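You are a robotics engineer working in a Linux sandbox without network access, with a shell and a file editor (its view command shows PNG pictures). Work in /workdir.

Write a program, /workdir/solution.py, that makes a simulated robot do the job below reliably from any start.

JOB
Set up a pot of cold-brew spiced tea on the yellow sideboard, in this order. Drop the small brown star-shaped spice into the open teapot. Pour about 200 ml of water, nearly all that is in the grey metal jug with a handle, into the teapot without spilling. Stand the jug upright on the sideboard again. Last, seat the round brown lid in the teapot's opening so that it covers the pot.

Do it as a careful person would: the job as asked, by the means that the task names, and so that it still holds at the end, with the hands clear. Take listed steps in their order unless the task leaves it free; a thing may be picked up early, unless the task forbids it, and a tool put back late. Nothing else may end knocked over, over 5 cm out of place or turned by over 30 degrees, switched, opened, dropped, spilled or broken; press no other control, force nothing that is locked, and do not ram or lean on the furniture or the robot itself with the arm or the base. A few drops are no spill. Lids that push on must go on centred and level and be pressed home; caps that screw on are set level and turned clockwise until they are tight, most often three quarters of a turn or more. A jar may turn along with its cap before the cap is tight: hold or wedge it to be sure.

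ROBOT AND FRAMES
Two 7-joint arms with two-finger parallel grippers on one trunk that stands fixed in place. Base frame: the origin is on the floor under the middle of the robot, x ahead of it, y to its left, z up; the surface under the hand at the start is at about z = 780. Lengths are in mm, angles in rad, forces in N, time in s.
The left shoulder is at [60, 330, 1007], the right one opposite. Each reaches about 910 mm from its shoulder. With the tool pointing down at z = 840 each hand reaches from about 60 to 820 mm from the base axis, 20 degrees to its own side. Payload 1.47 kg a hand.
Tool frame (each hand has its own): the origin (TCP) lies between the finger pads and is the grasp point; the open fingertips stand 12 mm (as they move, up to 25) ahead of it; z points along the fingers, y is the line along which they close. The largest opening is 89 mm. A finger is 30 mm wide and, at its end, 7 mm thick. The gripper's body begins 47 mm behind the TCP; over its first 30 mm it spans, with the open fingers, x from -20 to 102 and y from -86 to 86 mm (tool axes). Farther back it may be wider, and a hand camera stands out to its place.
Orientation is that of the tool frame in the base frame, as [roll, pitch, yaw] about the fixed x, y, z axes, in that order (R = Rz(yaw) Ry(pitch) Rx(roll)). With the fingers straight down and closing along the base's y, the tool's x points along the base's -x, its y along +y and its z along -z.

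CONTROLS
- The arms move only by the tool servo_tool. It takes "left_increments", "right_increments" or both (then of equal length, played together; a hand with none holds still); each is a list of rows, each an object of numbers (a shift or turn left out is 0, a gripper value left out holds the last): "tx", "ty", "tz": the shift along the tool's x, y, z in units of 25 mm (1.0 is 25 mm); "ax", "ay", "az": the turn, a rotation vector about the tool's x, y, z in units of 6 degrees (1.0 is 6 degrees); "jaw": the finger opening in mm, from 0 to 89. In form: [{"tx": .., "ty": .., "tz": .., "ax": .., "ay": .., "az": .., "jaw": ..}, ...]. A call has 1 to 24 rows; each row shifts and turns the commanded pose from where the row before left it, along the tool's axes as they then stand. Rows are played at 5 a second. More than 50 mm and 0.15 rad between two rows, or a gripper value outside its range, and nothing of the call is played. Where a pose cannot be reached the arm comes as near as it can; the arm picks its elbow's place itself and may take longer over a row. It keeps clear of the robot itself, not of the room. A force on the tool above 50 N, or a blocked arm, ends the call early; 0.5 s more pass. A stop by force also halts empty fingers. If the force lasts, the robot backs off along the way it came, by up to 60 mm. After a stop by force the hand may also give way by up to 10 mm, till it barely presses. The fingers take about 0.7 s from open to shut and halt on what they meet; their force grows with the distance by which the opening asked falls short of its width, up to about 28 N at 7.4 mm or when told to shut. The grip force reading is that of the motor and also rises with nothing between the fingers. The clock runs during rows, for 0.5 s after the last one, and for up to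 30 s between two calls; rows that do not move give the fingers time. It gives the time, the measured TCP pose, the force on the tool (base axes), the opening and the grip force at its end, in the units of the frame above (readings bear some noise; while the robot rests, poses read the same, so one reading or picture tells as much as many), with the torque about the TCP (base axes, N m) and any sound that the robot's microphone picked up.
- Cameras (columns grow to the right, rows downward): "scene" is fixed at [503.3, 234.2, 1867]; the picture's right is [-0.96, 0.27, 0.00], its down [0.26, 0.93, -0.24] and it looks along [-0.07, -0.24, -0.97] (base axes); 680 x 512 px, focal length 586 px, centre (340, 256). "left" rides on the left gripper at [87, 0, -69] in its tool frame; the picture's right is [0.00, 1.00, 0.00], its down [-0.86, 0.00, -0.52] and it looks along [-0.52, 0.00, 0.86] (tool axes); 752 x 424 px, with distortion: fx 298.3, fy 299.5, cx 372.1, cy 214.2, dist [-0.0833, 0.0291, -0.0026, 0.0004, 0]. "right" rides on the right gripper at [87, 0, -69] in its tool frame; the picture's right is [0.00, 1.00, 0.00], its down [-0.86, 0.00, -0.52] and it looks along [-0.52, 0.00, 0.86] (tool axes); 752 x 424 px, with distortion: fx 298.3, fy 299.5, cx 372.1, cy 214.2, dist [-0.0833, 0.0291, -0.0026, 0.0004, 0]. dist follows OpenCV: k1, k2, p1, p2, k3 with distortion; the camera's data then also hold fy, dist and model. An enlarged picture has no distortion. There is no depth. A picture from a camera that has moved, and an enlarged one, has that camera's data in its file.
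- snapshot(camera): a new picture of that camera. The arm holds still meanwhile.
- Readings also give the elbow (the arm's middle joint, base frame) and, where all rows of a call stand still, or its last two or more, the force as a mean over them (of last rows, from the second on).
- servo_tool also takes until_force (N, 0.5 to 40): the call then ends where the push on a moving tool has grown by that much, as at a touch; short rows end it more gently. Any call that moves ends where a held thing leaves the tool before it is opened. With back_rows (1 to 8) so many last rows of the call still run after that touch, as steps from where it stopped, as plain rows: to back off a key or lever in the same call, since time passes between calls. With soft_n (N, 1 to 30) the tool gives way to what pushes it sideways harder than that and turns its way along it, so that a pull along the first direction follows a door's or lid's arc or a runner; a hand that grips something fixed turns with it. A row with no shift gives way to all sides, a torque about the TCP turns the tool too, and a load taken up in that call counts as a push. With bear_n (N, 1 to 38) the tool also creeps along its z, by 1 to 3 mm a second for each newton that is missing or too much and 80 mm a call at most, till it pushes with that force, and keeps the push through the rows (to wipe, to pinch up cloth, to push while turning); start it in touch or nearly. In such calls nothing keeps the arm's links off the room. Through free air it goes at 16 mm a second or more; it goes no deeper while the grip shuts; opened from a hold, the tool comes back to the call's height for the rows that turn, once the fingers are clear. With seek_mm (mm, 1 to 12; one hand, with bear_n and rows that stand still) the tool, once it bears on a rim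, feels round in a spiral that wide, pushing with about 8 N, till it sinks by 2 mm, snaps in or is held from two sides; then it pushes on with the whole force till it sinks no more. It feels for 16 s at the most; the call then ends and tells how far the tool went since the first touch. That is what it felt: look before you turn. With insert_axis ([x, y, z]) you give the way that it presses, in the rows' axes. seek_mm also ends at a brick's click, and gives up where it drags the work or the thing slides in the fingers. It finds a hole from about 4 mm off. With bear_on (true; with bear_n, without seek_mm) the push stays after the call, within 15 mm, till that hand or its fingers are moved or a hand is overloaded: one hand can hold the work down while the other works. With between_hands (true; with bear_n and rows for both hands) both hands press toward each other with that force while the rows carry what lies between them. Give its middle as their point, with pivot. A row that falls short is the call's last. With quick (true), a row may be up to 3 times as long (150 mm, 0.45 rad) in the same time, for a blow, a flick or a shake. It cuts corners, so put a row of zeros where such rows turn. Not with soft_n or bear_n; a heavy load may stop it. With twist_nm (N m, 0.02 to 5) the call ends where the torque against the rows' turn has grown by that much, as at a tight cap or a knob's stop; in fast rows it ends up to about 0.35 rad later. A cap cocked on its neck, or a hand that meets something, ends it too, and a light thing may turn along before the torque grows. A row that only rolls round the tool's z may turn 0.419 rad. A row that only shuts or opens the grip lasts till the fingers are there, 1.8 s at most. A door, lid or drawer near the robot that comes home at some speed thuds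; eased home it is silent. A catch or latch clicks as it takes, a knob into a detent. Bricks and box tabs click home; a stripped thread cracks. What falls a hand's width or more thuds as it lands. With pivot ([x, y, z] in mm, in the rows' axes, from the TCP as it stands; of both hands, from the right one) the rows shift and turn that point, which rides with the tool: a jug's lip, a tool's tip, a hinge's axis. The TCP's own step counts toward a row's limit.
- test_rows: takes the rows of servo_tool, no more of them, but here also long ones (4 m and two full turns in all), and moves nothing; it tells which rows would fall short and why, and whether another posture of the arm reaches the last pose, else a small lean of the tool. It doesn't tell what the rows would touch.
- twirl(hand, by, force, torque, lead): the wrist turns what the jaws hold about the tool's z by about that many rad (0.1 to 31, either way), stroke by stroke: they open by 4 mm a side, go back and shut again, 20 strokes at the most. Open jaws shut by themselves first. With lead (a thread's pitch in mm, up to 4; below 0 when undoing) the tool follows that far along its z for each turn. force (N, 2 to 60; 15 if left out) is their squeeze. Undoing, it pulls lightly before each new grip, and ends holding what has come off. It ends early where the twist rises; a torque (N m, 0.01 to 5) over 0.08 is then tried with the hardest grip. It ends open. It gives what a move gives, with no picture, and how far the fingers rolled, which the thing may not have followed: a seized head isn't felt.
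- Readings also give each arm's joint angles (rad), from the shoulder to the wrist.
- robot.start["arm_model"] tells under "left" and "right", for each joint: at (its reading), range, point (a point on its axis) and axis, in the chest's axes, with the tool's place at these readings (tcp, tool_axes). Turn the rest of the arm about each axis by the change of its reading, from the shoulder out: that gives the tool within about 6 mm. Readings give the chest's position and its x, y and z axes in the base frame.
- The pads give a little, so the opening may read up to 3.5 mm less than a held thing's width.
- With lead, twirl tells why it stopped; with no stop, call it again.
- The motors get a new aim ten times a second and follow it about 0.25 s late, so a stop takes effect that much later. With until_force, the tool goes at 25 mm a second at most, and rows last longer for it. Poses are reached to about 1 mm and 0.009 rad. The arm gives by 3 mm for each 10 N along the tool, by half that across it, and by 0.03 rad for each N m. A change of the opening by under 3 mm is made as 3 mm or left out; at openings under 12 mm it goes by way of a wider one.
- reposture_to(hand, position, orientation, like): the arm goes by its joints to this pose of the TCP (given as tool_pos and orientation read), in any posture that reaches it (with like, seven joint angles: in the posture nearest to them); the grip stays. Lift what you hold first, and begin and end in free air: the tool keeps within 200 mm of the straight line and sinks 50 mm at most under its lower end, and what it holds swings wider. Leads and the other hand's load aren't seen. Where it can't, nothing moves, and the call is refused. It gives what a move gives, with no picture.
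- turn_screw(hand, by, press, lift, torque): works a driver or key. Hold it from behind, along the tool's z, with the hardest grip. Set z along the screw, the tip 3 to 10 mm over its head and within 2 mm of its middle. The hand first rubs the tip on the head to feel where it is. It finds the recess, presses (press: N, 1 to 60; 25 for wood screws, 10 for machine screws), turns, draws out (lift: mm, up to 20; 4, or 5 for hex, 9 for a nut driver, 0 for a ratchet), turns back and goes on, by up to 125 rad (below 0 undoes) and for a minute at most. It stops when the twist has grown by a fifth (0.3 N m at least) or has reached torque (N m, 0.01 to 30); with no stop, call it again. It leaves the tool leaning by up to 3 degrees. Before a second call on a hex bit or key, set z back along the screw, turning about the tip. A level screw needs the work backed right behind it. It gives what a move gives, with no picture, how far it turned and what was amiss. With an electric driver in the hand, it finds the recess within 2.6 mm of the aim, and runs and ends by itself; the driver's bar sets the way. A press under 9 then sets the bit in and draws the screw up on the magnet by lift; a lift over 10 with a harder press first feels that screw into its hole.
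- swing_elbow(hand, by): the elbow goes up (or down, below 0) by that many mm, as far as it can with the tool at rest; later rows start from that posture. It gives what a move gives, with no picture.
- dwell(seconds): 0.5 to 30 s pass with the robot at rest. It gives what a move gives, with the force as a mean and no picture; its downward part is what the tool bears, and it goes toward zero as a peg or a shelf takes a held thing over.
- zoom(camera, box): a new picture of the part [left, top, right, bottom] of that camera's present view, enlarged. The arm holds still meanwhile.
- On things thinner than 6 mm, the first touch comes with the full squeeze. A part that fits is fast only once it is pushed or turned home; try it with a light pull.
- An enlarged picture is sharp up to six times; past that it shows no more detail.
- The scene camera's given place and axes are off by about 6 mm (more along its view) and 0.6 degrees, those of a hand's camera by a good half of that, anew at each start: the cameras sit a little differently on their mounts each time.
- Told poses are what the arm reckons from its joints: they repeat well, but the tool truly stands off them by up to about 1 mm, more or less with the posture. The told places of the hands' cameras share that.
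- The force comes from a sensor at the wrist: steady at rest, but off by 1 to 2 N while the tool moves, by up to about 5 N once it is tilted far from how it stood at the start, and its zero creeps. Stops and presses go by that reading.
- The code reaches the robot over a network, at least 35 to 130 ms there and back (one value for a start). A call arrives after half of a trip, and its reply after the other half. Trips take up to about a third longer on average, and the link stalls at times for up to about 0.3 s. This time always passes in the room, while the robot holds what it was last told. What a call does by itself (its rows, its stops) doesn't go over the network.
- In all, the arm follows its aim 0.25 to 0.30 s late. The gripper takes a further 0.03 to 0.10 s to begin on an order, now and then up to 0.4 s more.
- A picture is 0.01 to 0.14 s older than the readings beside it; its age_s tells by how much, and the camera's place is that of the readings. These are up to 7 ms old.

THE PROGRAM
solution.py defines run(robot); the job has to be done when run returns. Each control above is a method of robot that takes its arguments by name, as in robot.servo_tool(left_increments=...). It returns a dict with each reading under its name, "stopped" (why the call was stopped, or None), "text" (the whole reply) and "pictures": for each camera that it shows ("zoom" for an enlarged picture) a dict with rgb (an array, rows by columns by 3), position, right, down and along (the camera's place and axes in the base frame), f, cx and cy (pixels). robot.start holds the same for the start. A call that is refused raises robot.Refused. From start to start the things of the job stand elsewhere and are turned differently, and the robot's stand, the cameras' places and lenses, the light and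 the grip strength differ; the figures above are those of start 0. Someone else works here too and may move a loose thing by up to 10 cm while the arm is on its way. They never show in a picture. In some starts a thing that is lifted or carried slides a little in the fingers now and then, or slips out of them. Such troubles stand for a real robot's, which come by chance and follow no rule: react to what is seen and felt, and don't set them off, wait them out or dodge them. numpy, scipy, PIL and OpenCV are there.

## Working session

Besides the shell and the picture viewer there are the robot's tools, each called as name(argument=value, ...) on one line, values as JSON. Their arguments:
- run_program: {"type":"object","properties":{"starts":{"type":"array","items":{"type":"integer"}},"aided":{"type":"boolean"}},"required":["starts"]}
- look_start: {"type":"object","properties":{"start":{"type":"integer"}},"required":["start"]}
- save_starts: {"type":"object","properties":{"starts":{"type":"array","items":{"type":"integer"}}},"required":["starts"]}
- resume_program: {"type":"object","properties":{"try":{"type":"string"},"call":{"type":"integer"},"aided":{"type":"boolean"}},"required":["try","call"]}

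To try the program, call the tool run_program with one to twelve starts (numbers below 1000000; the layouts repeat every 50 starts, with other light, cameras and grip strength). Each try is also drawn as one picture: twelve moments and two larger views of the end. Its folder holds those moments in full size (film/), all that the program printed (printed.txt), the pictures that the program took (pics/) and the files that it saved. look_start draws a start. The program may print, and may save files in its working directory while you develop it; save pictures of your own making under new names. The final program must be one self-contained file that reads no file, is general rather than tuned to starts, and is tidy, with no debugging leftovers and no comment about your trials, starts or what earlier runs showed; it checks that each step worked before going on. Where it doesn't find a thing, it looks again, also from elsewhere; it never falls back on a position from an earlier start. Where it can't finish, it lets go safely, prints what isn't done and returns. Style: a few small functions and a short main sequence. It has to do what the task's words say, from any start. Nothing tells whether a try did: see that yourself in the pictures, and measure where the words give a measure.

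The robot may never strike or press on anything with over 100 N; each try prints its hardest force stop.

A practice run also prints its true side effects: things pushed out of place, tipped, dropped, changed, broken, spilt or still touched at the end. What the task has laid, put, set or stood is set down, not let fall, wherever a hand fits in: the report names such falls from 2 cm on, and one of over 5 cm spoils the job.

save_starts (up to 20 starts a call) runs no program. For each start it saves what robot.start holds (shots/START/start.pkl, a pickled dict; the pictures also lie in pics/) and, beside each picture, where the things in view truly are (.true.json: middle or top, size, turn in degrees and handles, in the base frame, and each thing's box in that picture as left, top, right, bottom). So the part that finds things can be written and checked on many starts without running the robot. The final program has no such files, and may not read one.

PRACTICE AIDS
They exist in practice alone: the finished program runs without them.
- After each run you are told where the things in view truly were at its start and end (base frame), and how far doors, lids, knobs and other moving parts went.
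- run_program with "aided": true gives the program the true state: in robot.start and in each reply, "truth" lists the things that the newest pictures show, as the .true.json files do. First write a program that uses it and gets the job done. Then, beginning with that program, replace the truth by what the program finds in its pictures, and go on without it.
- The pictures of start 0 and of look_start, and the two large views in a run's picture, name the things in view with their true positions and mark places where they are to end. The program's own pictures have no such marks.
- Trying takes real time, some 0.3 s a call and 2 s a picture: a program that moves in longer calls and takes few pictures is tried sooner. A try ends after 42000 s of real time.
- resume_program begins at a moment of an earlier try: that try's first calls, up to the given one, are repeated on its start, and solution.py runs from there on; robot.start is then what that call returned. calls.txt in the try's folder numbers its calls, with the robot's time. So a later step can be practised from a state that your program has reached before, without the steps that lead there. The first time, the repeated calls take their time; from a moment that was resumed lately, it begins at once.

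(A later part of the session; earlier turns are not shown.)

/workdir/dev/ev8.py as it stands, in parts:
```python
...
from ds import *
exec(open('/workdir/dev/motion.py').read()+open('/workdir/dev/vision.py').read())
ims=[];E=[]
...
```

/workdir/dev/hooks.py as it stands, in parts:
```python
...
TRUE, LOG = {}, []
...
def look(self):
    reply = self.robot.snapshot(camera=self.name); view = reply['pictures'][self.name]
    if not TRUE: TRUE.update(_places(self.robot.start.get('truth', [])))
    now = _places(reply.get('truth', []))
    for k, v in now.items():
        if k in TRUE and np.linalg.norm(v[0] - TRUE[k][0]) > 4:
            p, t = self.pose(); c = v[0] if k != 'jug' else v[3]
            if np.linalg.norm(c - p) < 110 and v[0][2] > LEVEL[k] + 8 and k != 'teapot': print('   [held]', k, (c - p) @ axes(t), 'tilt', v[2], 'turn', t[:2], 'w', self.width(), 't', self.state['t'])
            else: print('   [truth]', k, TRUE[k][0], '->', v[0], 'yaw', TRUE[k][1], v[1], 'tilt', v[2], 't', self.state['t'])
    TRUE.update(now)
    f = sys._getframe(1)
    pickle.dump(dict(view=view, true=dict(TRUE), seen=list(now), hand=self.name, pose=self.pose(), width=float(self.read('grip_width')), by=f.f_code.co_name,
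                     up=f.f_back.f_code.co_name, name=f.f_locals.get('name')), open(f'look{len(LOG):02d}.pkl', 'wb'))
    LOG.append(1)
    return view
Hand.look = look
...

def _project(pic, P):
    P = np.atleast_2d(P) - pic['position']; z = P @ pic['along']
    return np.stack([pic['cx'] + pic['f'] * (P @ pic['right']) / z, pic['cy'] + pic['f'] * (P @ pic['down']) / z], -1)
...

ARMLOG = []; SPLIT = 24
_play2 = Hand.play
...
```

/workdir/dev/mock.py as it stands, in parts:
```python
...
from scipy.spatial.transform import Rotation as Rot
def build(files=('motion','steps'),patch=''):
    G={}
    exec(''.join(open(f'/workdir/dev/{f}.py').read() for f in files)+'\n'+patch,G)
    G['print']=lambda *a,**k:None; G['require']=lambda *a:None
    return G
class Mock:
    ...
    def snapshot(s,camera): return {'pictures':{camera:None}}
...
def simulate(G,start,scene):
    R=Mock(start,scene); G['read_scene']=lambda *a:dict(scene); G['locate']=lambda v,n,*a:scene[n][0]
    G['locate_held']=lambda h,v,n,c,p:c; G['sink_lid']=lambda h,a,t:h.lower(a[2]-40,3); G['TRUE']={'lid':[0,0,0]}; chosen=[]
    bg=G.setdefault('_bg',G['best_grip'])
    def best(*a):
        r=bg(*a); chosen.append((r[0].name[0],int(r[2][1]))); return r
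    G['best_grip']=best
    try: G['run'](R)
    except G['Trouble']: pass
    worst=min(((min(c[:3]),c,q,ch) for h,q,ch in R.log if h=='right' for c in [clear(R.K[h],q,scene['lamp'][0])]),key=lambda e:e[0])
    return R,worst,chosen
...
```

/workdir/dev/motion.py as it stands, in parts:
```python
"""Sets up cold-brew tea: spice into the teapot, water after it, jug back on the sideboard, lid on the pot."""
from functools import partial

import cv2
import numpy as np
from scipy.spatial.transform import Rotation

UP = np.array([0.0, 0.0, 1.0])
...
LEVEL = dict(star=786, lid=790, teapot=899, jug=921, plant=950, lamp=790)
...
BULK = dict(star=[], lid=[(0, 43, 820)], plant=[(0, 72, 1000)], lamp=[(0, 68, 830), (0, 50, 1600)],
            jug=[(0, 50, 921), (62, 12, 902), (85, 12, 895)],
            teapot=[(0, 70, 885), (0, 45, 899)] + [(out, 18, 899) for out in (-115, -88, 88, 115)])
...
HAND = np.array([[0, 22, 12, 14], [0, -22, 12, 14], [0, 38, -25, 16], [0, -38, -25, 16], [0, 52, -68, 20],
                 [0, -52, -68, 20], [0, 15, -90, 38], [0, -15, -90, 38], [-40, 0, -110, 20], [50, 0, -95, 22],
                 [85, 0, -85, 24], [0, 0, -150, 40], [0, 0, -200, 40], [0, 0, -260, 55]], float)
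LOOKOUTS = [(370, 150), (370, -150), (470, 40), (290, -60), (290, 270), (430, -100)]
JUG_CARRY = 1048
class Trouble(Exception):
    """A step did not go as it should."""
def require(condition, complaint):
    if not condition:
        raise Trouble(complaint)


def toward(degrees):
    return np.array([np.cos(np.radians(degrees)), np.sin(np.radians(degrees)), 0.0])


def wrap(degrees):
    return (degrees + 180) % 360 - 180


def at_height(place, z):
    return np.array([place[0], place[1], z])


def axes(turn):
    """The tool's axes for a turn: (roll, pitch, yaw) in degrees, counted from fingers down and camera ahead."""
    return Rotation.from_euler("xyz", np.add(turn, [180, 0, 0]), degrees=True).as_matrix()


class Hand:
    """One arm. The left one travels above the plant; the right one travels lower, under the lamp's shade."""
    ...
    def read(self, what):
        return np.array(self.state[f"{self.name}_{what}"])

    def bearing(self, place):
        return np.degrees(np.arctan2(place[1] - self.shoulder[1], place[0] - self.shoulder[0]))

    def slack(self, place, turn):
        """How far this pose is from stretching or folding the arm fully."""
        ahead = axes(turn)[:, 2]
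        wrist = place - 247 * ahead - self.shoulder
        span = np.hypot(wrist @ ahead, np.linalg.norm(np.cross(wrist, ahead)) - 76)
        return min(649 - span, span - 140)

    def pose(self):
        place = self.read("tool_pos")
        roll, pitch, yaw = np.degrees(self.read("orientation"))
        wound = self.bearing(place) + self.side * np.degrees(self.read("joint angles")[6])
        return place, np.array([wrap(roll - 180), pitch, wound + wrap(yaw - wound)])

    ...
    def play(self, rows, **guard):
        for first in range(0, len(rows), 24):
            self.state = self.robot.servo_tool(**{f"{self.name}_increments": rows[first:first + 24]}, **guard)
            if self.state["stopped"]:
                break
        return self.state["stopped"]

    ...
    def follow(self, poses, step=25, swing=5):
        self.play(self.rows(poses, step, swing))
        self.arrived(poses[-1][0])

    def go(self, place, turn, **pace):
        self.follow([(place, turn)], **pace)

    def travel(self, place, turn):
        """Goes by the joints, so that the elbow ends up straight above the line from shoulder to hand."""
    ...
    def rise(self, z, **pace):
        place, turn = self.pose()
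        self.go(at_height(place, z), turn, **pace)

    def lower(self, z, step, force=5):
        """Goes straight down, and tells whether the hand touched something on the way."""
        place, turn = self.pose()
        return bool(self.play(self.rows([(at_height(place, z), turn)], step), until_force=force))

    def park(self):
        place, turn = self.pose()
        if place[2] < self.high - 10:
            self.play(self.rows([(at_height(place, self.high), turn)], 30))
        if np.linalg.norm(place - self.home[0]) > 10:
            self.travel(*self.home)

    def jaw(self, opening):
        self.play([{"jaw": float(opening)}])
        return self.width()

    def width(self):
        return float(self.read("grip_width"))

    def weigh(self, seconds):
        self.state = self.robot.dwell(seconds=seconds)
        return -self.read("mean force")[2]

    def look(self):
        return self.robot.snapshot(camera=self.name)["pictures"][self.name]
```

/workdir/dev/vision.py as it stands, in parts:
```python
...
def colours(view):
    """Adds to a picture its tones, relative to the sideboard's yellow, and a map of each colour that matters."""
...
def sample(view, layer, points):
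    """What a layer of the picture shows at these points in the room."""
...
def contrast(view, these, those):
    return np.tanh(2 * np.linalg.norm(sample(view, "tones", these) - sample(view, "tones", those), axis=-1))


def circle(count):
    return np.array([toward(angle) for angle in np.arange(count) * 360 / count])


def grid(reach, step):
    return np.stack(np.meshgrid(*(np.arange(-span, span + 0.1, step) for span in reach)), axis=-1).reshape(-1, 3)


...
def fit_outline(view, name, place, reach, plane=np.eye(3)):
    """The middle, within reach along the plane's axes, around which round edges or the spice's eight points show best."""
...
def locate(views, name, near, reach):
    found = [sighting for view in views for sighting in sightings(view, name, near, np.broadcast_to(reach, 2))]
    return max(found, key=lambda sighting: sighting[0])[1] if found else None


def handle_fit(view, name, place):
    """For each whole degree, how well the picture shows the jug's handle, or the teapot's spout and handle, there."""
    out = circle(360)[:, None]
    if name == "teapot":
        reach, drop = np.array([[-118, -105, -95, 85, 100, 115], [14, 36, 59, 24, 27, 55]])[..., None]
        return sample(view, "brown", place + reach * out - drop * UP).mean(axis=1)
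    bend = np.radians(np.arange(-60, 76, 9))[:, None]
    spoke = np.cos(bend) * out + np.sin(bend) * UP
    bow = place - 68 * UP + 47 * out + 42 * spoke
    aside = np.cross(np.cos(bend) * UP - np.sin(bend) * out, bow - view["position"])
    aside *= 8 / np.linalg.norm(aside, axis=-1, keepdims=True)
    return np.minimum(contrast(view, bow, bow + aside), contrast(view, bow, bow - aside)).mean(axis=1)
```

View /tmp/a.png

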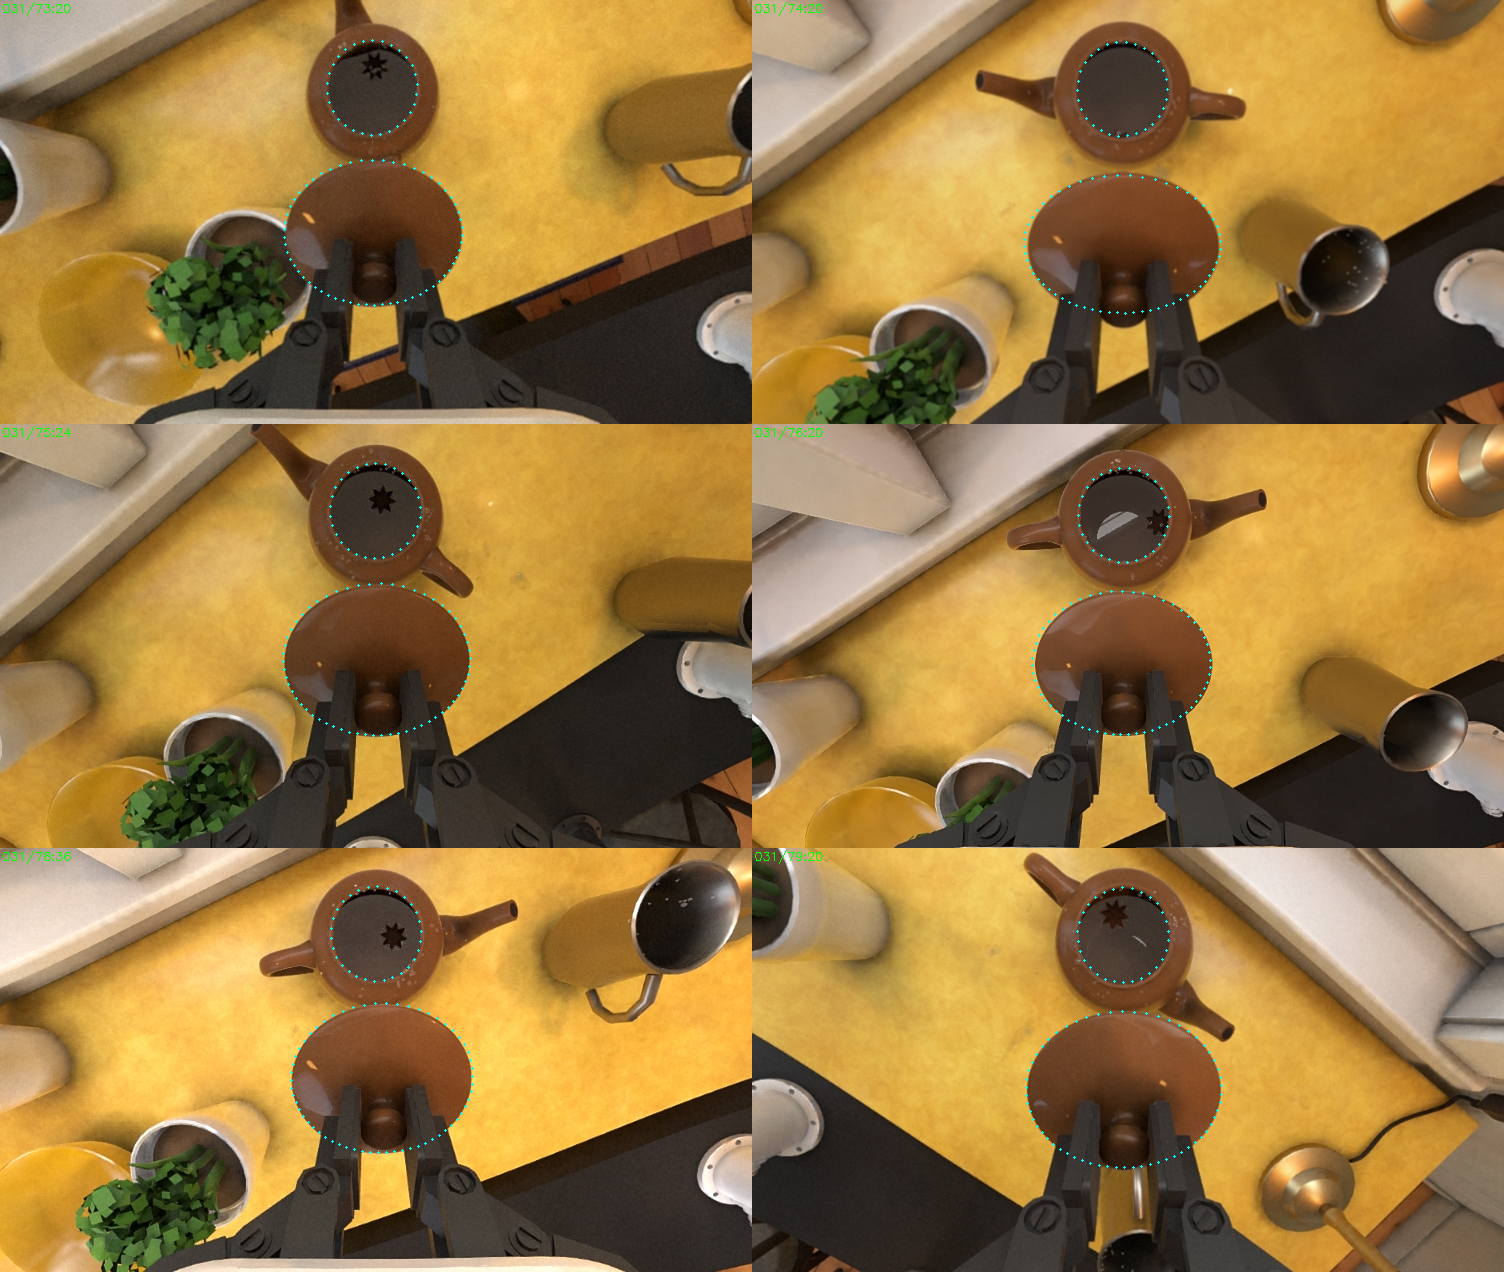

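```bash
cd /workdir; cp dev/steps.py dev/steps_old.py; cp dev/motion.py dev/motion_old.py; python3 - <<'E'
import re
m=open('dev/motion.py').read()
m=m.replace('''    def weigh(self, seconds):''','''    def holds(self):
        return self.width() > 5 and self.read("gripper_force") > 3

    def weigh(self, seconds):''')
m=m.replace('''return self.robot.snapshot(camera=self.name)["pictures"][self.name]''','''return colours(self.robot.snapshot(camera=self.name)["pictures"][self.name])''')
m=m.replace('''        self.play([{"jaw": float(opening)}])
        return self.width()
''','''        self.play([{"jaw": float(opening)}])
''')
m=m.replace('from functools import partial\n','from functools import partial\nfrom types import SimpleNamespace\n')
open('dev/motion.py','w').write(m)
v=open('dev/vision.py').read()
v=v[:v.index('def handle_fit')]+'''def spout_angle(views, opening):
    """The direction of the line through the teapot's spout and handle."""
    out, drop = np.array([[-118, -105, -95, 85, 100, 115], [14, 36, 59, 24, 27, 55]])[..., None]
    return best_angle(sum(sample(view, "brown", opening + out * circle(360)[:, None] - drop * UP) for view in views))


def handle_angle(view, rim):
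    """The direction of the jug's handle, in a picture from straight above."""
    out, drop = np.array([[58, 64, 70, 76, 82], [26, 29, 33, 38, 45]])[..., None]
    bar, aside = rim + out * circle(360)[:, None] - drop * UP, 9 * np.cross(UP, circle(360))[:, None]
    return best_angle(np.minimum(contrast(view, bar, bar + aside), contrast(view, bar, bar - aside)))


def best_angle(fit):
    return gaussian_filter1d(fit.sum(axis=1), 3, mode="wrap").argmax()


def rim_depth(hand):
    """Where the held jug's rim lies along the fingers, told by the step from its dark inside to its bright edge."""
    view, (place, turn) = hand.look(), hand.pose()
    middles = grid((0, 6, 22), 0.5) + [0, -37.5, -10]
    edge = middles[:, None] + 39 * np.array([toward(angle) for angle in range(-45, 46, 3)])
    outside, inside = (sample(view, "tones", place + (edge + step * UP) @ axes(turn).T)[..., 1] for step in (1, -1))
    fit = np.tanh(2 * (outside - inside)).mean(axis=1)
    print('rim', middles[fit.argmax()], fit.max(), hand.width())
    require(9 < hand.width() < 14 and fit.max() > 0.3, "the jug is not square in the fingers")
    return middles[fit.argmax(), 2]
'''
open('dev/vision.py','w').write(v)
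m=open('dev/motion.py').read().replace('from scipy.spatial','from scipy.ndimage import gaussian_filter1d\nfrom scipy.spatial'); open('dev/motion.py','w').write(m)
E
cat > dev/steps.py <<'E'


def inspect_jug(hand, rim):
    """The jug's place and the direction of its handle, seen from straight above between the open fingers."""
    turn = (0, -20, hand.bearing(rim))
    hand.jaw(89)
    hand.travel(at_height(rim - 58 * toward(turn[2]), 1040), turn)
    view = hand.look()
    hand.park()
    rim = locate([view], "jug", rim, 30)
    require(rim is not None, "the jug is no longer where it was")
    return rim, handle_angle(view, rim)


def survey(hands, *needed):
    """Each thing's place and angle, seen from two lookouts, and from more while a thing is missing."""
    views = []
    for x, y in LOOKOUTS:
        hand = hands[y < 0]
        hand.jaw(0)
        hand.travel(np.array([x, y, 1170]), (0, -35, 0))
        views.append(hand.look())
        hand.park()
        places = {name: locate(views, name, (475, -40), (325, 520)) for name in LEVEL}
        scene = {name: (place, 0) for name, place in places.items() if place is not None}
        if len(views) > 1 and scene.keys() >= {"teapot", "jug", "lid", *needed}:
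            break
    for name in ("teapot", *needed):
        require(name in scene, f"the {name} was not found")
    scene["teapot"] = places["teapot"], spout_angle(views, places["teapot"])
    if "jug" in scene:
        scene["jug"] = inspect_jug(hands[1], places["jug"])
    return scene


def room(hand, poses, scene, skip):
    """The least room, in mm, that the hand has from the things around it and from the end of its reach."""
    posts = np.array([[*(place + out * toward(angle))[:2], radius, top] for name, (place, angle) in scene.items()
                      if name not in skip for out, radius, top in BULK[name]] + [[0, 0, 0, 0]])
    least = 35
    for place, turn in poses:
        balls = place + HAND[:, :3] @ axes(turn).T
        aside = np.linalg.norm(balls[:, None, :2] - posts[:, :2], axis=2) - posts[:, 2]
        above = balls[:, None, 2] - posts[:, 3]
        least = min(least, (np.maximum(aside, above) - HAND[:, 3:]).min(), hand.slack(place, turn) + 10)
    return least


def best_grip(hands, scene, name, grip, pitches, delivery):
    """The hand, place and turn that take a thing from above and deliver it with the most room to spare."""
    options = []
    for hand, other in (hands, hands[::-1]):
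        for pitch in pitches:
            for swing in range(-150, 151, 15):
                turn = (0, pitch, hand.bearing(scene[name][0]) + swing)
                place = grip(scene[name][0], turn)
                poses = [(place, turn), (at_height(place, hand.high), turn), delivery(hand, scene["teapot"][0], pitch)]
                apart = np.linalg.norm((place - other.home[0])[:2]) - 220
                score = min(room(hand, poses, scene, [name]), apart) - 0.8 * pitch - 0.01 * abs(swing) + 4 * hand.side
                options.append((score, hand, place, turn))
    return max(options, key=lambda option: option[0])[1:]


def close_in(hand, scene, name, place, turn, opening):
    """Comes down to just over a thing, correcting the aim by the hand's camera."""
    hand.jaw(opening)
    hand.travel(at_height(place, hand.high), turn)
    for height in (min(150, hand.high - place[2]), 70):
        hand.go(place + height * UP, turn)
        spot = locate([hand.look()], name, scene[name][0], 20)
        require(spot is not None, f"the {name} is no longer where it was")
        place, scene[name] = place + spot - scene[name][0], (spot, scene[name][1])
    hand.go(place + height * UP, turn)
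    return place


def put_back(hand, place, turn, opening, carry):
    """Sets what the hand still holds down where it was taken, feeling for the sideboard, and lets go."""
    if not hand.holds():
        return
    if np.linalg.norm((hand.pose()[0] - place)[:2]) > 10:
        hand.rise(carry)
        hand.go(at_height(place, carry), turn)
    hand.rise(min(hand.pose()[0][2], place[2] + 55))
    print('put back', hand.lower(place[2] - 16, step=4), hand.pose()[0] - place, hand.read('contact_force'))
    hand.jaw(opening)


def sight_teapot(hand, scene, offset, turn, move):
    """Finds the teapot's opening anew, with the hand standing so that its load is not in the way."""
    for shift in ([0, 0, 0], [-70, 0, 0], [0, 80, 0], [0, -80, 0]):
        spot = scene["teapot"][0] + shift
        for _ in range(3):
            move(spot - axes(turn) @ offset, turn)
            view = hand.look()
            aim, spot = spot, locate([view], "teapot", spot, 130)
            if spot is None:
                break
            if np.linalg.norm(spot - aim) < 15:
                return spot, view
    raise Trouble("the teapot's opening was not found")


def spice_grip(star, turn):
    return star - axes(turn) @ [0.35 * turn[1], 0, 20]


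def over_teapot(hand, opening, pitch=0):
    turn = (0, -20, hand.bearing(opening))
    return opening + 50 * UP - 22 * axes(turn)[:, 2], turn


def pinch_spice(hand):
    """The spice is brittle: the fingers shut a little further each time, and only till they press on it."""
    for opening in np.arange(32, 24, -1.5):
        hand.jaw(opening + 5)
        hand.jaw(opening)
        print('pinch', opening, hand.width(), hand.read("gripper_force"))
        if hand.read("gripper_force") > 5:
            return
    raise Trouble("the fingers missed the spice")


def drop_spice(hands, done):
    scene = survey(hands) if done.dropped else survey(hands, "star")
    if "star" not in scene:
        return
    hand, place, turn = best_grip(hands, scene, "star", spice_grip, (0, 8, 16, 24), over_teapot)
    print('star', hand.name, np.array(turn))
    place = close_in(hand, scene, "star", place, turn, 50)
    require(not hand.lower(place[2] + 12, step=20), "the hand met something over the spice")
    hand.lower(place[2] - 12, step=3)
    hand.rise(hand.pose()[0][2] + 2)
    pinch_spice(hand)
    try:
        hand.rise(hand.high)
        require(hand.holds(), "the spice slipped out")
        opening, _ = sight_teapot(hand, scene, [0, 0, 190], over_teapot(hand, scene["teapot"][0])[1], hand.travel)
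        require(hand.holds(), "the spice slipped out")
        done.dropped = True
        above, lean = over_teapot(hand, opening)
        hand.go(above, lean)
        require(not hand.lower(above[2] - 52, step=15), "the fingers met the teapot")
        hand.jaw(42)
    finally:
        put_back(hand, place, turn, 45, hand.high)
    hand.park()
    require("star" not in survey(hands), "the spice is still on the sideboard")


def pouring(opening, heading, tilt, slid=0):
    """The pose that holds the jug at this tilt with its lip over the opening and its foot above the teapot."""
    turn = np.array([-tilt, 0, heading + 90])
    out = np.interp(tilt, [0, 40, 60], [-210, -45, 3])
    up = np.interp(tilt, [0, 40, 60, 68, 88, 92, 104], [181, 150, 92, 61, 15, 15, 25])
    return opening + out * toward(heading) + up * UP - axes(turn) @ [0, -79, slid - 23], turn


def best_heading(hand, scene):
    """The way the jug is to pour: with room for the hand, and well off the forearm's line."""
    def score(heading):
        poses = [pouring(scene["teapot"][0], heading, tilt) for tilt in range(0, 105, 8)]
        return room(hand, poses, scene, ["jug", "teapot"]) - 0.2 * abs(heading + 8)

    return max(hand.bearing(scene["teapot"][0]) - np.arange(20, 61, 5), key=score)


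def best_pinch(hand, scene):
    """Where to pinch the jug's wall: on one of its facets, well away from the handle."""
    (rim, handle), options = scene["jug"], []
    for off in (-112.5, -90, -67.5, 67.5, 90, 112.5):
        place = rim + 37.5 * toward(handle + off) - 23 * UP
        swing = wrap(handle + off + 90 - hand.bearing(place))
        turn = (0, 0, hand.bearing(place) + swing)
        score = room(hand, [(place, turn), (at_height(place, JUG_CARRY), turn)], scene, ["jug"])
        options.append((score - 0.05 * abs(swing - 50) - 0.2 * abs(off) - 100 * (abs(swing) > 155), place, turn))
    return max(options, key=lambda option: option[0])[1:]


def tip_jug(hand, opening, heading, gripped, done):
    """Pours in one even sweep, as a halting stream sprays, and notes the weight that left the jug."""
    def tip(end, count):
        tilts = np.linspace(abs(hand.pose()[1][0]), end, count + 1)[1:]
        hand.follow([pouring(opening, heading, tilt, slid) for tilt in tilts], step=40, swing=7)

    slid = rim_depth(hand) - gripped
    require(slid < 12, "the jug slid in the fingers")
    try:
        tip(60, 24)
        for end in (92, 102):
            slid = rim_depth(hand) - gripped
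            require(slid < 20, "the jug slid in the fingers")
            tip(60, 1)
            before = hand.weigh(2)
            tip(end, 24)
            hand.weigh(1.5)
            tip(60, 8)
            done.poured += before - hand.weigh(2)
            print('POURED', done.poured, 'slid', slid)
            if done.poured > 1.7:
                break
    finally:
        tip(0, 20)


def pour_water(hands, done):
    scene = survey(hands, "jug")
    if done.poured > 1.4:
        return
    hand = hands[1]
    heading = best_heading(hand, scene)
    place, turn = best_pinch(hand, scene)
    print('heading', round(heading), 'pinch', np.array(turn), 'handle', scene['jug'][1])
    place = close_in(hand, scene, "jug", place, turn, 36)
    require(not hand.lower(place[2], step=20, force=6), "the fingers met the jug")
    hand.jaw(0)
    try:
        gripped = rim_depth(hand)
        hand.rise(JUG_CARRY, step=5)
        require(rim_depth(hand) - gripped < 12, "the jug slid in the fingers")
        opening, _ = sight_teapot(hand, scene, [-10, 135, 150], (0, 0, heading + 90), partial(hand.go, step=20))
        tip_jug(hand, opening, heading, gripped, done)
    finally:
        put_back(hand, place, turn, 36, JUG_CARRY)
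    hand.rise(hand.high)
    require(locate([hand.look()], "jug", scene["jug"][0], 30) is not None, "the jug is not standing in its place")
    require(done.poured > 1.4, "too little water left the jug")


def lid_grip(lid, turn):
    return lid + 24 * UP - 16 * axes(turn)[:, 2]


def lid_offset(hand, view, turn):
    """Where the held lid's middle is, in the tool's axes; `turn` is how the hand stood when it took the lid."""
    place, now = hand.pose()
    plane = axes(now) @ axes(turn).T
    middle, outline = fit_outline(view, "lid", place - plane @ lid_grip(np.zeros(3), turn), (10, 8, 10), plane)
    print('lid fit', (middle - place) @ axes(now), outline)
    require(hand.width() > 15 and outline > 0.5, "the lid is not square in the fingers")
    return (middle - place) @ axes(now)


def seating(hand, opening, pitch):
    """The pose that holds the lid level, 40 mm over its seat; a leaning hand leans back toward its shoulder."""
    turn = (0, pitch, hand.bearing(opening) - (150 * hand.side if pitch else 0))
    return lid_grip(opening + 40 * UP, turn), turn


def sink_lid(hand, above, turn):
    """Lowers the lid till it touches, there and then round about, until it goes all the way into the opening."""
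    for shift in [0] + [4.5 * toward(angle) for angle in range(0, 360, 60)]:
        hand.go(above + shift - 18 * UP, turn)
        touched = hand.lower(above[2] - 48, step=3)
        print('seat', hand.pose()[0][2] - above[2] + 40, hand.read('contact_force'))
        require(touched and hand.width() > 15, "the lid did not meet the teapot")
        if abs(hand.pose()[0][2] - above[2] + 40) < 3.5:
            return
        hand.rise(above[2] - 18)
    raise Trouble("the lid did not sink into the opening")


def seat_lid(hands, done):
    scene = survey(hands, "lid")
    hand, place, turn = best_grip(hands, scene, "lid", lid_grip, (0, 8, 16), seating)
    print('lid', hand.name, np.array(turn))
    place = close_in(hand, scene, "lid", place, turn, 45)
    require(not hand.lower(place[2], step=20), "the fingers met the lid")
    hand.jaw(0)
    overlook = (0, -20, hand.bearing(scene["teapot"][0]))
    try:
        hand.rise(place[2] + 25, step=8)
        require(15 < hand.width() < 24, "the lid is not in the fingers")
        hand.rise(hand.high)
        opening, view = sight_teapot(hand, scene, [48, 0, 200], overlook, hand.travel)
        above, level = seating(hand, opening, turn[1])
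        above = at_height(opening - axes(level) @ lid_offset(hand, view, turn), above[2])
        hand.travel(above + 30 * UP, level)
        sink_lid(hand, above, level)
        hand.jaw(45)
    finally:
        put_back(hand, place, turn, 45, hand.high)
    hand.rise(above[2] + 30)
    hand.travel(opening - axes(overlook) @ [20, 0, 160], overlook)
    require(locate([hand.look()], "teapot", opening, 20) is None, "the teapot is still open")


def attempt(hands, step, done):
    """Tries a step a few times, with the hands drawn back before and after; tells whether it was done."""
    for _ in range(6):
        try:
            try:
                for hand in hands:
                    hand.park()
                step(hands, done)
                return True
            finally:
                for hand in hands:
                    hand.park()
        except (Trouble, hands[0].robot.Refused) as trouble:
            print(f"Trouble: {trouble}")
    return False


def run(robot):
    hands = [Hand(robot, "left"), Hand(robot, "right")]
    done = SimpleNamespace(dropped=False, poured=0.0)
    steps = {"dropping the spice into the teapot": drop_spice,
             "pouring the water and standing the jug up again": pour_water,
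             "seating the lid": seat_lid}
    for count, step in enumerate(steps.values()):
        if not attempt(hands, step, done):
            print("Not done:", "; ".join(list(steps)[count:]))
            return
E
python3 - <<'E'
import re
h=open('/workdir/dev/hooks.py').read()
h=h.replace("    LOG.append(1)\n    return view","    LOG.append(1)\n    return colours(view)")
h=h[:h.index('def _project')]+h[h.index('ARMLOG = []'):]
h+='''
_survey = survey
def survey(hands, *needed):
    n = len(LOG); s = _survey(hands, *needed)
    if 'teapot' in TRUE:
        print('   [survey]', len(LOG) - n, ' '.join(f"{k} {np.linalg.norm((v[0] - TRUE[k][0])[:2]):.0f}" + (f"/{wrap(v[1] - TRUE[k][1]):.0f}d" if k == 'jug' else f"/{wrap(2 * (v[1] - TRUE[k][1])) / 2:.0f}d" if k == 'teapot' else '') for k, v in s.items() if k in TRUE))
    return s
'''
open('/workdir/dev/hooks.py','w').write(h)
k=open('/workdir/dev/mock.py').read()
k=k.replace("def build(files=('motion','steps')","def build(files=('motion','vision','steps')")
k=k.replace("G['read_scene']=lambda *a:dict(scene); G['locate']=lambda v,n,*a:scene[n][0]","G['colours']=lambda v:v; G['locate']=lambda v,n,*a:scene[n][0]; G['spout_angle']=lambda *a:scene['teapot'][1]; G['handle_angle']=lambda *a:scene['jug'][1]; G['rim_depth']=lambda h:0; G['pinch_spice']=lambda h:h.jaw(20); G['Hand'].holds=lambda h:h.width()<23")
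k=k.replace("G['locate_held']=lambda h,v,n,c,p:c;","G['lid_offset']=lambda h,v,t:-G['lid_grip'](np.zeros(3),t)@G['axes'](t);")
open('/workdir/dev/mock.py','w').write(k)
E
time python3 dev/mockmany.py - 90
```

```text
88 [('r', 0), ('l', 0)] 9 [100. 110.   9.] wrist [ 448. -152. 1087.] [ 25. -17.  -0.] ['travel', 'park', 'attempt'] q3max 23  
clear pct [ 9. 29. 31. 39. 57.] flips 0 short 0 q3 [25. 38. 60.] sink [0. 1. 6.]
real	0m45.107s
user	0m44.577s
sys	0m0.216s
```

```bash
cd /workdir; cat dev/motion.py dev/vision.py dev/steps.py dev/hooks.py > solution.py; python3 -c "import solution"
```

```text
(no output)
```

run_program(starts=[100,101,102,103], aided=true)

```text
start 100: the program ran to its end; ended at 218 s after 135 calls; force stops 0; side effects: none; picture: runs/034_start100/film.png
truly, at the start (base frame, mm): star anise middle [292.0, -200.0, 784.0], turned 127.0 degrees; teapot middle [615.0, 21.0, 839.0], turned -36.0 degrees; pewter jug middle [346.0, -83.0, 850.0], turned -85.0 degrees; yellow sideboard top top [505.0, 305.0, 780.0], turned -90.0 degrees; teapot lid middle [385.0, 136.0, 800.0], turned -70.0 degrees; right buffet lamp middle [510.0, -370.0, 1180.0], turned -180.0 degrees; parsley plant middle [450.0, 330.0, 889.0], turned -90.0 degrees
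truly, at the end (base frame, mm): teapot middle [615.0, 22.0, 839.0], turned -36.0 degrees; pewter jug middle [350.0, -82.0, 850.0], turned -87.0 degrees; yellow sideboard top top [505.0, 305.0, 780.0], turned -90.0 degrees; teapot lid middle [615.0, 21.0, 909.0], turned -52.0 degrees; parsley plant middle [450.0, 330.0, 889.0], turned -90.0 degrees; right buffet lamp middle [510.0, -370.0, 1180.0], turned -180.0 degrees; fruit bowl middle [430.0, 550.0, 816.0], turned -90.0 degrees; yellow sideboard ring drawer middle [411.0, -232.0, 664.0], slid to 0.0 (shut 0.0, open 323.0)
truly, parts that move: yellow sideboard ring drawer slides from 0 (shut) to 323 (open) mm: 0 at the start, 0 to 0 on the way, 0 at the end
   [survey] 4 star 13 lid 9 teapot 5/0d jug 7/-1d plant 39 lamp 14
star right [  0.    0.  179.3]
pinch 32.0 31.8 0.4
   [stop] 51.8 stopped in row 1 (right hand): the held thing left the tool; the commanded pose is now the measured one
pinch 30.5 31.1 1.5
pinch 29.0 30.8 3.9
pinch 27.5 30.4 6.0
   [held] star [-0.3  0.1 19.1] tilt 20 turn [ -0.  -19.8] w 30.4 t 61.7
   [truth] star [ 564.  -16. 1060.] -> [616.  17. 794.] yaw -22.0 -27.0 tilt 0 t 74.9
   [survey] 3 lid 6 teapot 5/0d jug 7/-1d plant 16 lamp 14
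   [survey] 3 lid 5 teapot 5/0d jug 7/-1d plant 16 lamp 15
heading -8 pinch [ 0.   0.  71.5] handle 274
   [truth] jug [344.  -59.6 921. ] -> [348.8 -59.5 921. ] yaw -85.0 -87.0 tilt 0 t 117.7
rim [  0. -34. -19.] 0.88347596 11.2
   [held] jug [-18.4 -28.4  48.4] tilt 0 turn [-0.2  0. ] w 11.2 t 125.1
rim [  0.  -34.5 -19.5] 0.87441874 11.2
   [held] jug [-18.8 -28.6  47.2] tilt 0 turn [ 0.2 -0.3] w 11.2 t 127.4
rim [  0. -34. -19.] 0.87518615 11.2
   [held] jug [-18.8 -28.8  47.3] tilt 59 turn [-59.5   0.4] w 11.2 t 134.1
rim [  0.  -33.5 -19.5] 0.76840174 11.2
POURED 2.12 slid -0.5
put back True [-0.1  1.2  0. ] [-0.4  0.1 -2.6]
   [truth] jug [ 699.8   13.5 1070. ] -> [348.8 -58.5 921. ] yaw -87.0 -87.0 tilt 0 t 166.3
   [truth] star [616.  17. 794.] -> [624.  60. 814.] yaw -27.0 -16.0 tilt 1 t 166.3
   [survey] 3 lid 5 teapot 4/0d jug 6/-1d plant 17 lamp 14
lid left [  0.    0.  -46.4]
   [held] lid [ 0.6 -0.1 39.3] tilt 20 turn [  0.1 -20.2] w 19.6 t 204.4
lid fit [ 6.1  2.3 28. ] 0.7718243
seat 0.0 [ 0.4 -0.2  0.9]
   [truth] lid [ 529.   64. 1034.] -> [615.  21. 899.] yaw -54.0 -52.0 tilt 0 t 214.9

start 101: the program ran to its end; ended at 231 s after 131 calls; force stops 0; side effects: none; picture: runs/034_start101/film.png
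truly, at the start (base frame, mm): star anise middle [373.0, 99.0, 784.0], turned -48.0 degrees; teapot middle [664.0, 71.0, 839.0], turned -48.0 degrees; pewter jug middle [396.0, -115.0, 850.0], turned 174.0 degrees; yellow sideboard top top [555.0, 355.0, 780.0], turned -90.0 degrees; teapot lid middle [336.0, 225.0, 800.0], turned -151.0 degrees; parsley plant middle [500.0, 380.0, 889.0], turned -90.0 degrees; right buffet lamp middle [560.0, -320.0, 1180.0], turned 180.0 degrees
truly, at the end (base frame, mm): teapot middle [664.0, 71.0, 839.0], turned -48.0 degrees; pewter jug middle [400.0, -114.0, 850.0], turned 167.0 degrees; yellow sideboard top top [555.0, 355.0, 780.0], turned -90.0 degrees; teapot lid middle [664.0, 69.0, 909.0], turned -153.0 degrees; parsley plant middle [500.0, 380.0, 889.0], turned -90.0 degrees; right buffet lamp middle [560.0, -320.0, 1180.0], turned 180.0 degrees; yellow sideboard ring drawer middle [461.0, -182.0, 664.0], slid to 0.0 (shut 0.0, open 323.0)
truly, parts that move: yellow sideboard ring drawer slides from 0 (shut) to 323 (open) mm: 0 at the start, 0 to 0 on the way, 0 at the end
   [survey] 3 star 3 lid 4 teapot 5/-1d jug 2/0d plant 15 lamp 1
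star left [  0.    0.  -36.6]
pinch 32.0 31.6 0.0
pinch 30.5 31.2 0.7
pinch 29.0 30.8 3.1
pinch 27.5 30.0 5.9
   [held] star [-2.6  1.1 18.3] tilt 20 turn [ -0.1 -20.1] w 30.0 t 58.1
   [truth] star [ 604.   93. 1059.] -> [694.  56. 794.] yaw -37.0 -51.0 tilt 0 t 73.0
   [survey] 3 lid 4 teapot 4/0d jug 3/0d plant 15 lamp 1
   [survey] 3 lid 4 teapot 4/0d jug 3/1d plant 15 lamp 1
heading -1 pinch [  0.    0.  -27.5] handle 175
   [truth] jug [ 419.4 -117.5  921. ] -> [ 422.9 -120.3  921. ] yaw 174.0 167.0 tilt 0 t 121.2
rim [  0.  -39.5 -15.5] 0.8775206 11.2
   [held] jug [-21.5 -31.5  47.4] tilt 0 turn [ 0.  -0.2] w 11.2 t 129.0
rim [  0.  -39.5 -16. ] 0.8460565 11.2
   [held] jug [-21.4 -31.7  48.1] tilt 0 turn [-0.3 -0.2] w 11.2 t 134.6
rim [  0.  -40.5 -14.5] 0.8397065 11.2
   [held] jug [-21.4 -31.4  47. ] tilt 59 turn [-59.2   0.2] w 11.2 t 140.4
rim [  0.  -38.5 -15.5] 0.65860057 11.2
POURED 2.119999999999999 slid 0.0
put back True [0.2 0.2 0.3] [ 0.7  0.5 -2.3]
   [truth] jug [ 741.5   75.4 1067. ] -> [ 422.9 -119.3  921. ] yaw -84.0 167.0 tilt 0 t 176.2
   [truth] star [694.  56. 794.] -> [676.  27. 814.] yaw -51.0 -104.0 tilt 1 t 176.2
   [survey] 3 lid 4 teapot 4/-1d jug 3/2d plant 16 lamp 1
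lid left [  0.    0.  -21.6]
   [held] lid [-5.8  1.9 39.8] tilt 20 turn [ -0. -20.] w 19.6 t 216.5
lid fit [-1.8 -0.4 43.5] 0.8046672
seat -0.10000000000002274 [-0.2  0.3  0.6]
   [truth] lid [ 565.  110. 1031.] -> [664.  69. 899.] yaw -151.0 -153.0 tilt 0 t 227.3

start 102: the program ran to its end; ended at 278 s after 147 calls; force stops 0; side effects: star anise on the floor; star anise broken; star anise was dropped, not set down; picture: runs/034_start102/film.png
truly, at the start (base frame, mm): star anise middle [517.0, -95.0, 784.0], turned -179.0 degrees; teapot middle [593.0, 95.0, 839.0], turned -153.0 degrees; pewter jug middle [356.0, -159.0, 850.0], turned 177.0 degrees; yellow sideboard top top [505.0, 305.0, 780.0], turned -90.0 degrees; teapot lid middle [289.0, 238.0, 800.0], turned 153.0 degrees; right buffet lamp middle [510.0, -370.0, 1180.0], turned 180.0 degrees; parsley plant middle [450.0, 330.0, 889.0], turned -90.0 degrees
truly, at the end (base frame, mm): teapot middle [593.0, 95.0, 839.0], turned -153.0 degrees; pewter jug middle [356.0, -159.0, 850.0], turned 177.0 degrees; teapot lid middle [289.0, 238.0, 800.0], turned 153.0 degrees; parsley plant middle [450.0, 330.0, 889.0], turned -90.0 degrees; right buffet lamp middle [510.0, -370.0, 1180.0], turned 180.0 degrees; fruit bowl middle [430.0, 550.0, 816.0], turned -90.0 degrees; yellow sideboard ring drawer middle [411.0, -232.0, 664.0], slid to 0.0 (shut 0.0, open 323.0)
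truly, parts that move: yellow sideboard ring drawer slides from 0 (shut) to 323 (open) mm: 0 at the start, 0 to 0 on the way, 0 at the end; yellow sideboard linen drawer slides from 0 (shut) to 323 (open) mm: 0 at the start, 0 to 0 on the way, 0 at the end
   [survey] 3 star 4 lid 2 teapot 1/1d jug 5/-1d plant 10 lamp 7
star left [  0.    0.  -42.7]
pinch 32.0 31.8 0.7
pinch 30.5 29.6 21.1
   [stop] 48.4 stopped in row 2 (left hand): the held thing left the tool; the commanded pose is now the measured one
Trouble: stopped in row 2 (left hand): the held thing left the tool; the commanded pose is now the measured one
   [held] star [ 1.1  0.1 17.3] tilt 36 turn [ -0.1 -35.2] w 28.5 t 57.5
   [truth] star [ 381.  149. 1157.] -> [ 270.  331. 1086.] yaw -131.0 -133.0 tilt 31 t 63.6
   [held] star [ 2.5 -0.2 16.6] tilt 38 turn [ -0.1 -35.1] w 27.4 t 70.9
   [truth] star [ 481.   41. 1158.] -> [ 271.  331. 1089.] yaw -133.0 -142.0 tilt 39 t 79.5
   [held] star [ 3.   0.2 14.3] tilt 43 turn [  0.1 -34.9] w 24.8 t 87.4
Trouble: stopped (left hand): the held thing left the tool; the commanded pose is now the measured one
   [truth] star [ 301.  270. 1160.] -> [ 718. -149.    6.] yaw -140.0 39.0 tilt 1 t 92.6
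Trouble: the star was not found
Trouble: the star was not found
Trouble: the star was not found
Trouble: the star was not found
Not done: dropping the spice into the teapot; pouring the water and standing the jug up again; seating the lid

start 103: the program ran to its end; ended at 225 s after 144 calls; force stops 0; side effects: none; picture: runs/034_start103/film.png
truly, at the start (base frame, mm): star anise middle [355.0, -88.0, 784.0], turned 170.0 degrees; teapot middle [506.0, 70.0, 839.0], turned 0.0 degrees; pewter jug middle [495.0, -74.0, 850.0], turned 7.0 degrees; yellow sideboard top top [505.0, 355.0, 780.0], turned -90.0 degrees; teapot lid middle [425.0, 242.0, 800.0], turned 7.0 degrees; right buffet lamp middle [510.0, -320.0, 1180.0], turned 180.0 degrees; parsley plant middle [450.0, 380.0, 889.0], turned -90.0 degrees
truly, at the end (base frame, mm): teapot middle [507.0, 70.0, 839.0], turned 0.0 degrees; pewter jug middle [495.0, -80.0, 850.0], turned -5.0 degrees; yellow sideboard top top [505.0, 355.0, 780.0], turned -90.0 degrees; teapot lid middle [507.0, 70.0, 909.0], turned 105.0 degrees; parsley plant middle [450.0, 380.0, 889.0], turned -90.0 degrees; right buffet lamp middle [510.0, -320.0, 1180.0], turned 180.0 degrees; yellow sideboard ring drawer middle [411.0, -182.0, 664.0], slid to 0.0 (shut 0.0, open 323.0); fruit bowl middle [430.0, 600.0, 816.0], turned -90.0 degrees
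truly, parts that move: yellow sideboard ring drawer slides from 0 (shut) to 323 (open) mm: 0 at the start, 0 to 0 on the way, 0 at the end
   [survey] 3 star 1 lid 1 teapot 1/0d jug 8/-1d plant 17 lamp 1
star right [  0.    8.  144.4]
pinch 32.0 31.9 0.1
pinch 30.5 30.8 0.0
pinch 29.0 29.6 1.5
pinch 27.5 29.3 4.3
pinch 26.0 28.9 6.9
   [held] star [-2.8  0.7 22.4] tilt 28 turn [ -0.1 -20.2] w 28.5 t 55.0
   [stop] 58.2 stopped in row 2 (right hand): the held thing left the tool; the commanded pose is now the measured one
Trouble: the fingers met the teapot
   [truth] star [ 465.   31. 1056.] -> [540.  59. 794.] yaw 68.0 137.0 tilt 0 t 65.1
   [survey] 3 lid 1 teapot 1/0d jug 8/-1d plant 14 lamp 1
   [survey] 3 lid 1 teapot 1/0d jug 8/-1d plant 17 lamp 1
heading -8 pinch [ 0.   0.  28.5] handle 6
rim [  0.  -42.  -20.5] 0.81386024 10.3
   [held] jug [ 17.2 -27.1  47.4] tilt 0 turn [-0.6  0.1] w 10.3 t 118.2
rim [  0.  -41.5 -20.5] 0.81090295 10.3
   [held] jug [ 17.2 -27.1  46.5] tilt 1 turn [ 0.3 -0.5] w 10.3 t 121.2
rim [  0.  -42.5 -21. ] 0.79983836 10.3
   [held] jug [ 16.2 -25.4  50.7] tilt 60 turn [-59.5   0.1] w 9.9 t 126.9
rim [  0.  -43.  -13.5] 0.6467251 9.9
POURED 2.21 slid 7.0
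put back True [ 0.1 -0.5  5.7] [-0.1 -0.6 -3.4]
   [truth] jug [ 592.1   59.7 1071. ] -> [471.6 -78.  921. ] yaw 65.0 -5.0 tilt 0 t 157.9
   [truth] star [540.  59. 794.] -> [498. 109. 814.] yaw 137.0 67.0 tilt 1 t 157.9
   [survey] 3 lid 1 teapot 1/0d jug 8/0d plant 17 lamp 1
lid left [   0.     0.  -133.7]
   [held] lid [-6.3  0.3 42.9] tilt 16 turn [  0.1 -19.8] w 19.4 t 198.7
lid fit [-2.8  0.6 43. ] 0.7366403
seat 4.2000000000000455 [-0.8  0.4  0.3]
seat 8.200000000000045 [-0.5  0.  -0.7]
seat 3.7000000000000455 [-2.  -1.6 -0.7]
seat 7.600000000000023 [ 1.  -2.1 -1.2]
seat 3.2000000000000455 [2.3 0.1 0.4]
   [truth] lid [ 418.  123. 1028.] -> [507.  70. 899.] yaw 105.0 105.0 tilt 0 t 222.0
```

```bash
cd /workdir; ls runs/034_start102; sed -n 1,60p runs/034_start102/calls.txt | cut -c1-220
```

```text
arm.pkl
calls.txt
film
film.png
look00.pkl
look01.pkl
look02.pkl
look03.pkl
look04.pkl
look05.pkl
look06.pkl
look07.pkl
look08.pkl
look09.pkl
look10.pkl
look11.pkl
look12.pkl
look13.pkl
look14.pkl
look15.pkl
look16.pkl
look17.pkl
look18.pkl
look19.pkl
look20.pkl
look21.pkl
look22.pkl
look23.pkl
look24.pkl
look25.pkl
look26.pkl
look27.pkl
look28.pkl
look29.pkl
look30.pkl
look31.pkl
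look32.pkl
look33.pkl
pics
printed.txt
solution.py
1 3.6 s reposture_to
2 7.3 s reposture_to
3 8.8 s servo_tool
4 11.3 s reposture_to
5 11.5 s snapshot
6 14.1 s reposture_to
7 16.4 s servo_tool
8 18.4 s reposture_to
9 18.6 s snapshot
10 20.5 s reposture_to
11 23.7 s servo_tool
12 25.6 s reposture_to
13 25.7 s snapshot
14 27.4 s reposture_to
15 28.9 s servo_tool
16 32.2 s reposture_to
17 33.9 s servo_tool
18 34.0 s snapshot
19 35.6 s servo_tool
20 35.7 s snapshot
21 36.6 s servo_tool
22 39.6 s servo_tool
23 41.7 s servo_tool
24 42.6 s servo_tool
25 43.7 s servo_tool
26 44.8 s servo_tool
27 46.2 s servo_tool
28 47.3 s servo_tool
29 48.4 s servo_tool
30 50.7 s servo_tool
31 53.9 s reposture_to
32 55.7 s servo_tool
33 57.5 s reposture_to
34 57.6 s snapshot
35 59.4 s reposture_to
36 61.6 s servo_tool
37 63.6 s reposture_to
38 63.8 s snapshot
39 65.7 s reposture_to
40 67.9 s servo_tool
41 70.9 s reposture_to
42 71.0 s snapshot
43 74.1 s reposture_to
44 77.2 s servo_tool
45 79.5 s reposture_to
46 79.6 s snapshot
47 81.6 s reposture_to
48 85.8 s servo_tool
49 87.4 s reposture_to
50 87.5 s snapshot
51 89.2 s reposture_to
52 90.1 s servo_tool
53 92.6 s reposture_to
54 92.7 s snapshot
55 95.3 s reposture_to
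56 97.0 s servo_tool
57 99.0 s reposture_to
58 99.1 s snapshot
59 101.0 s reposture_to
60 103.3 s servo_tool
```

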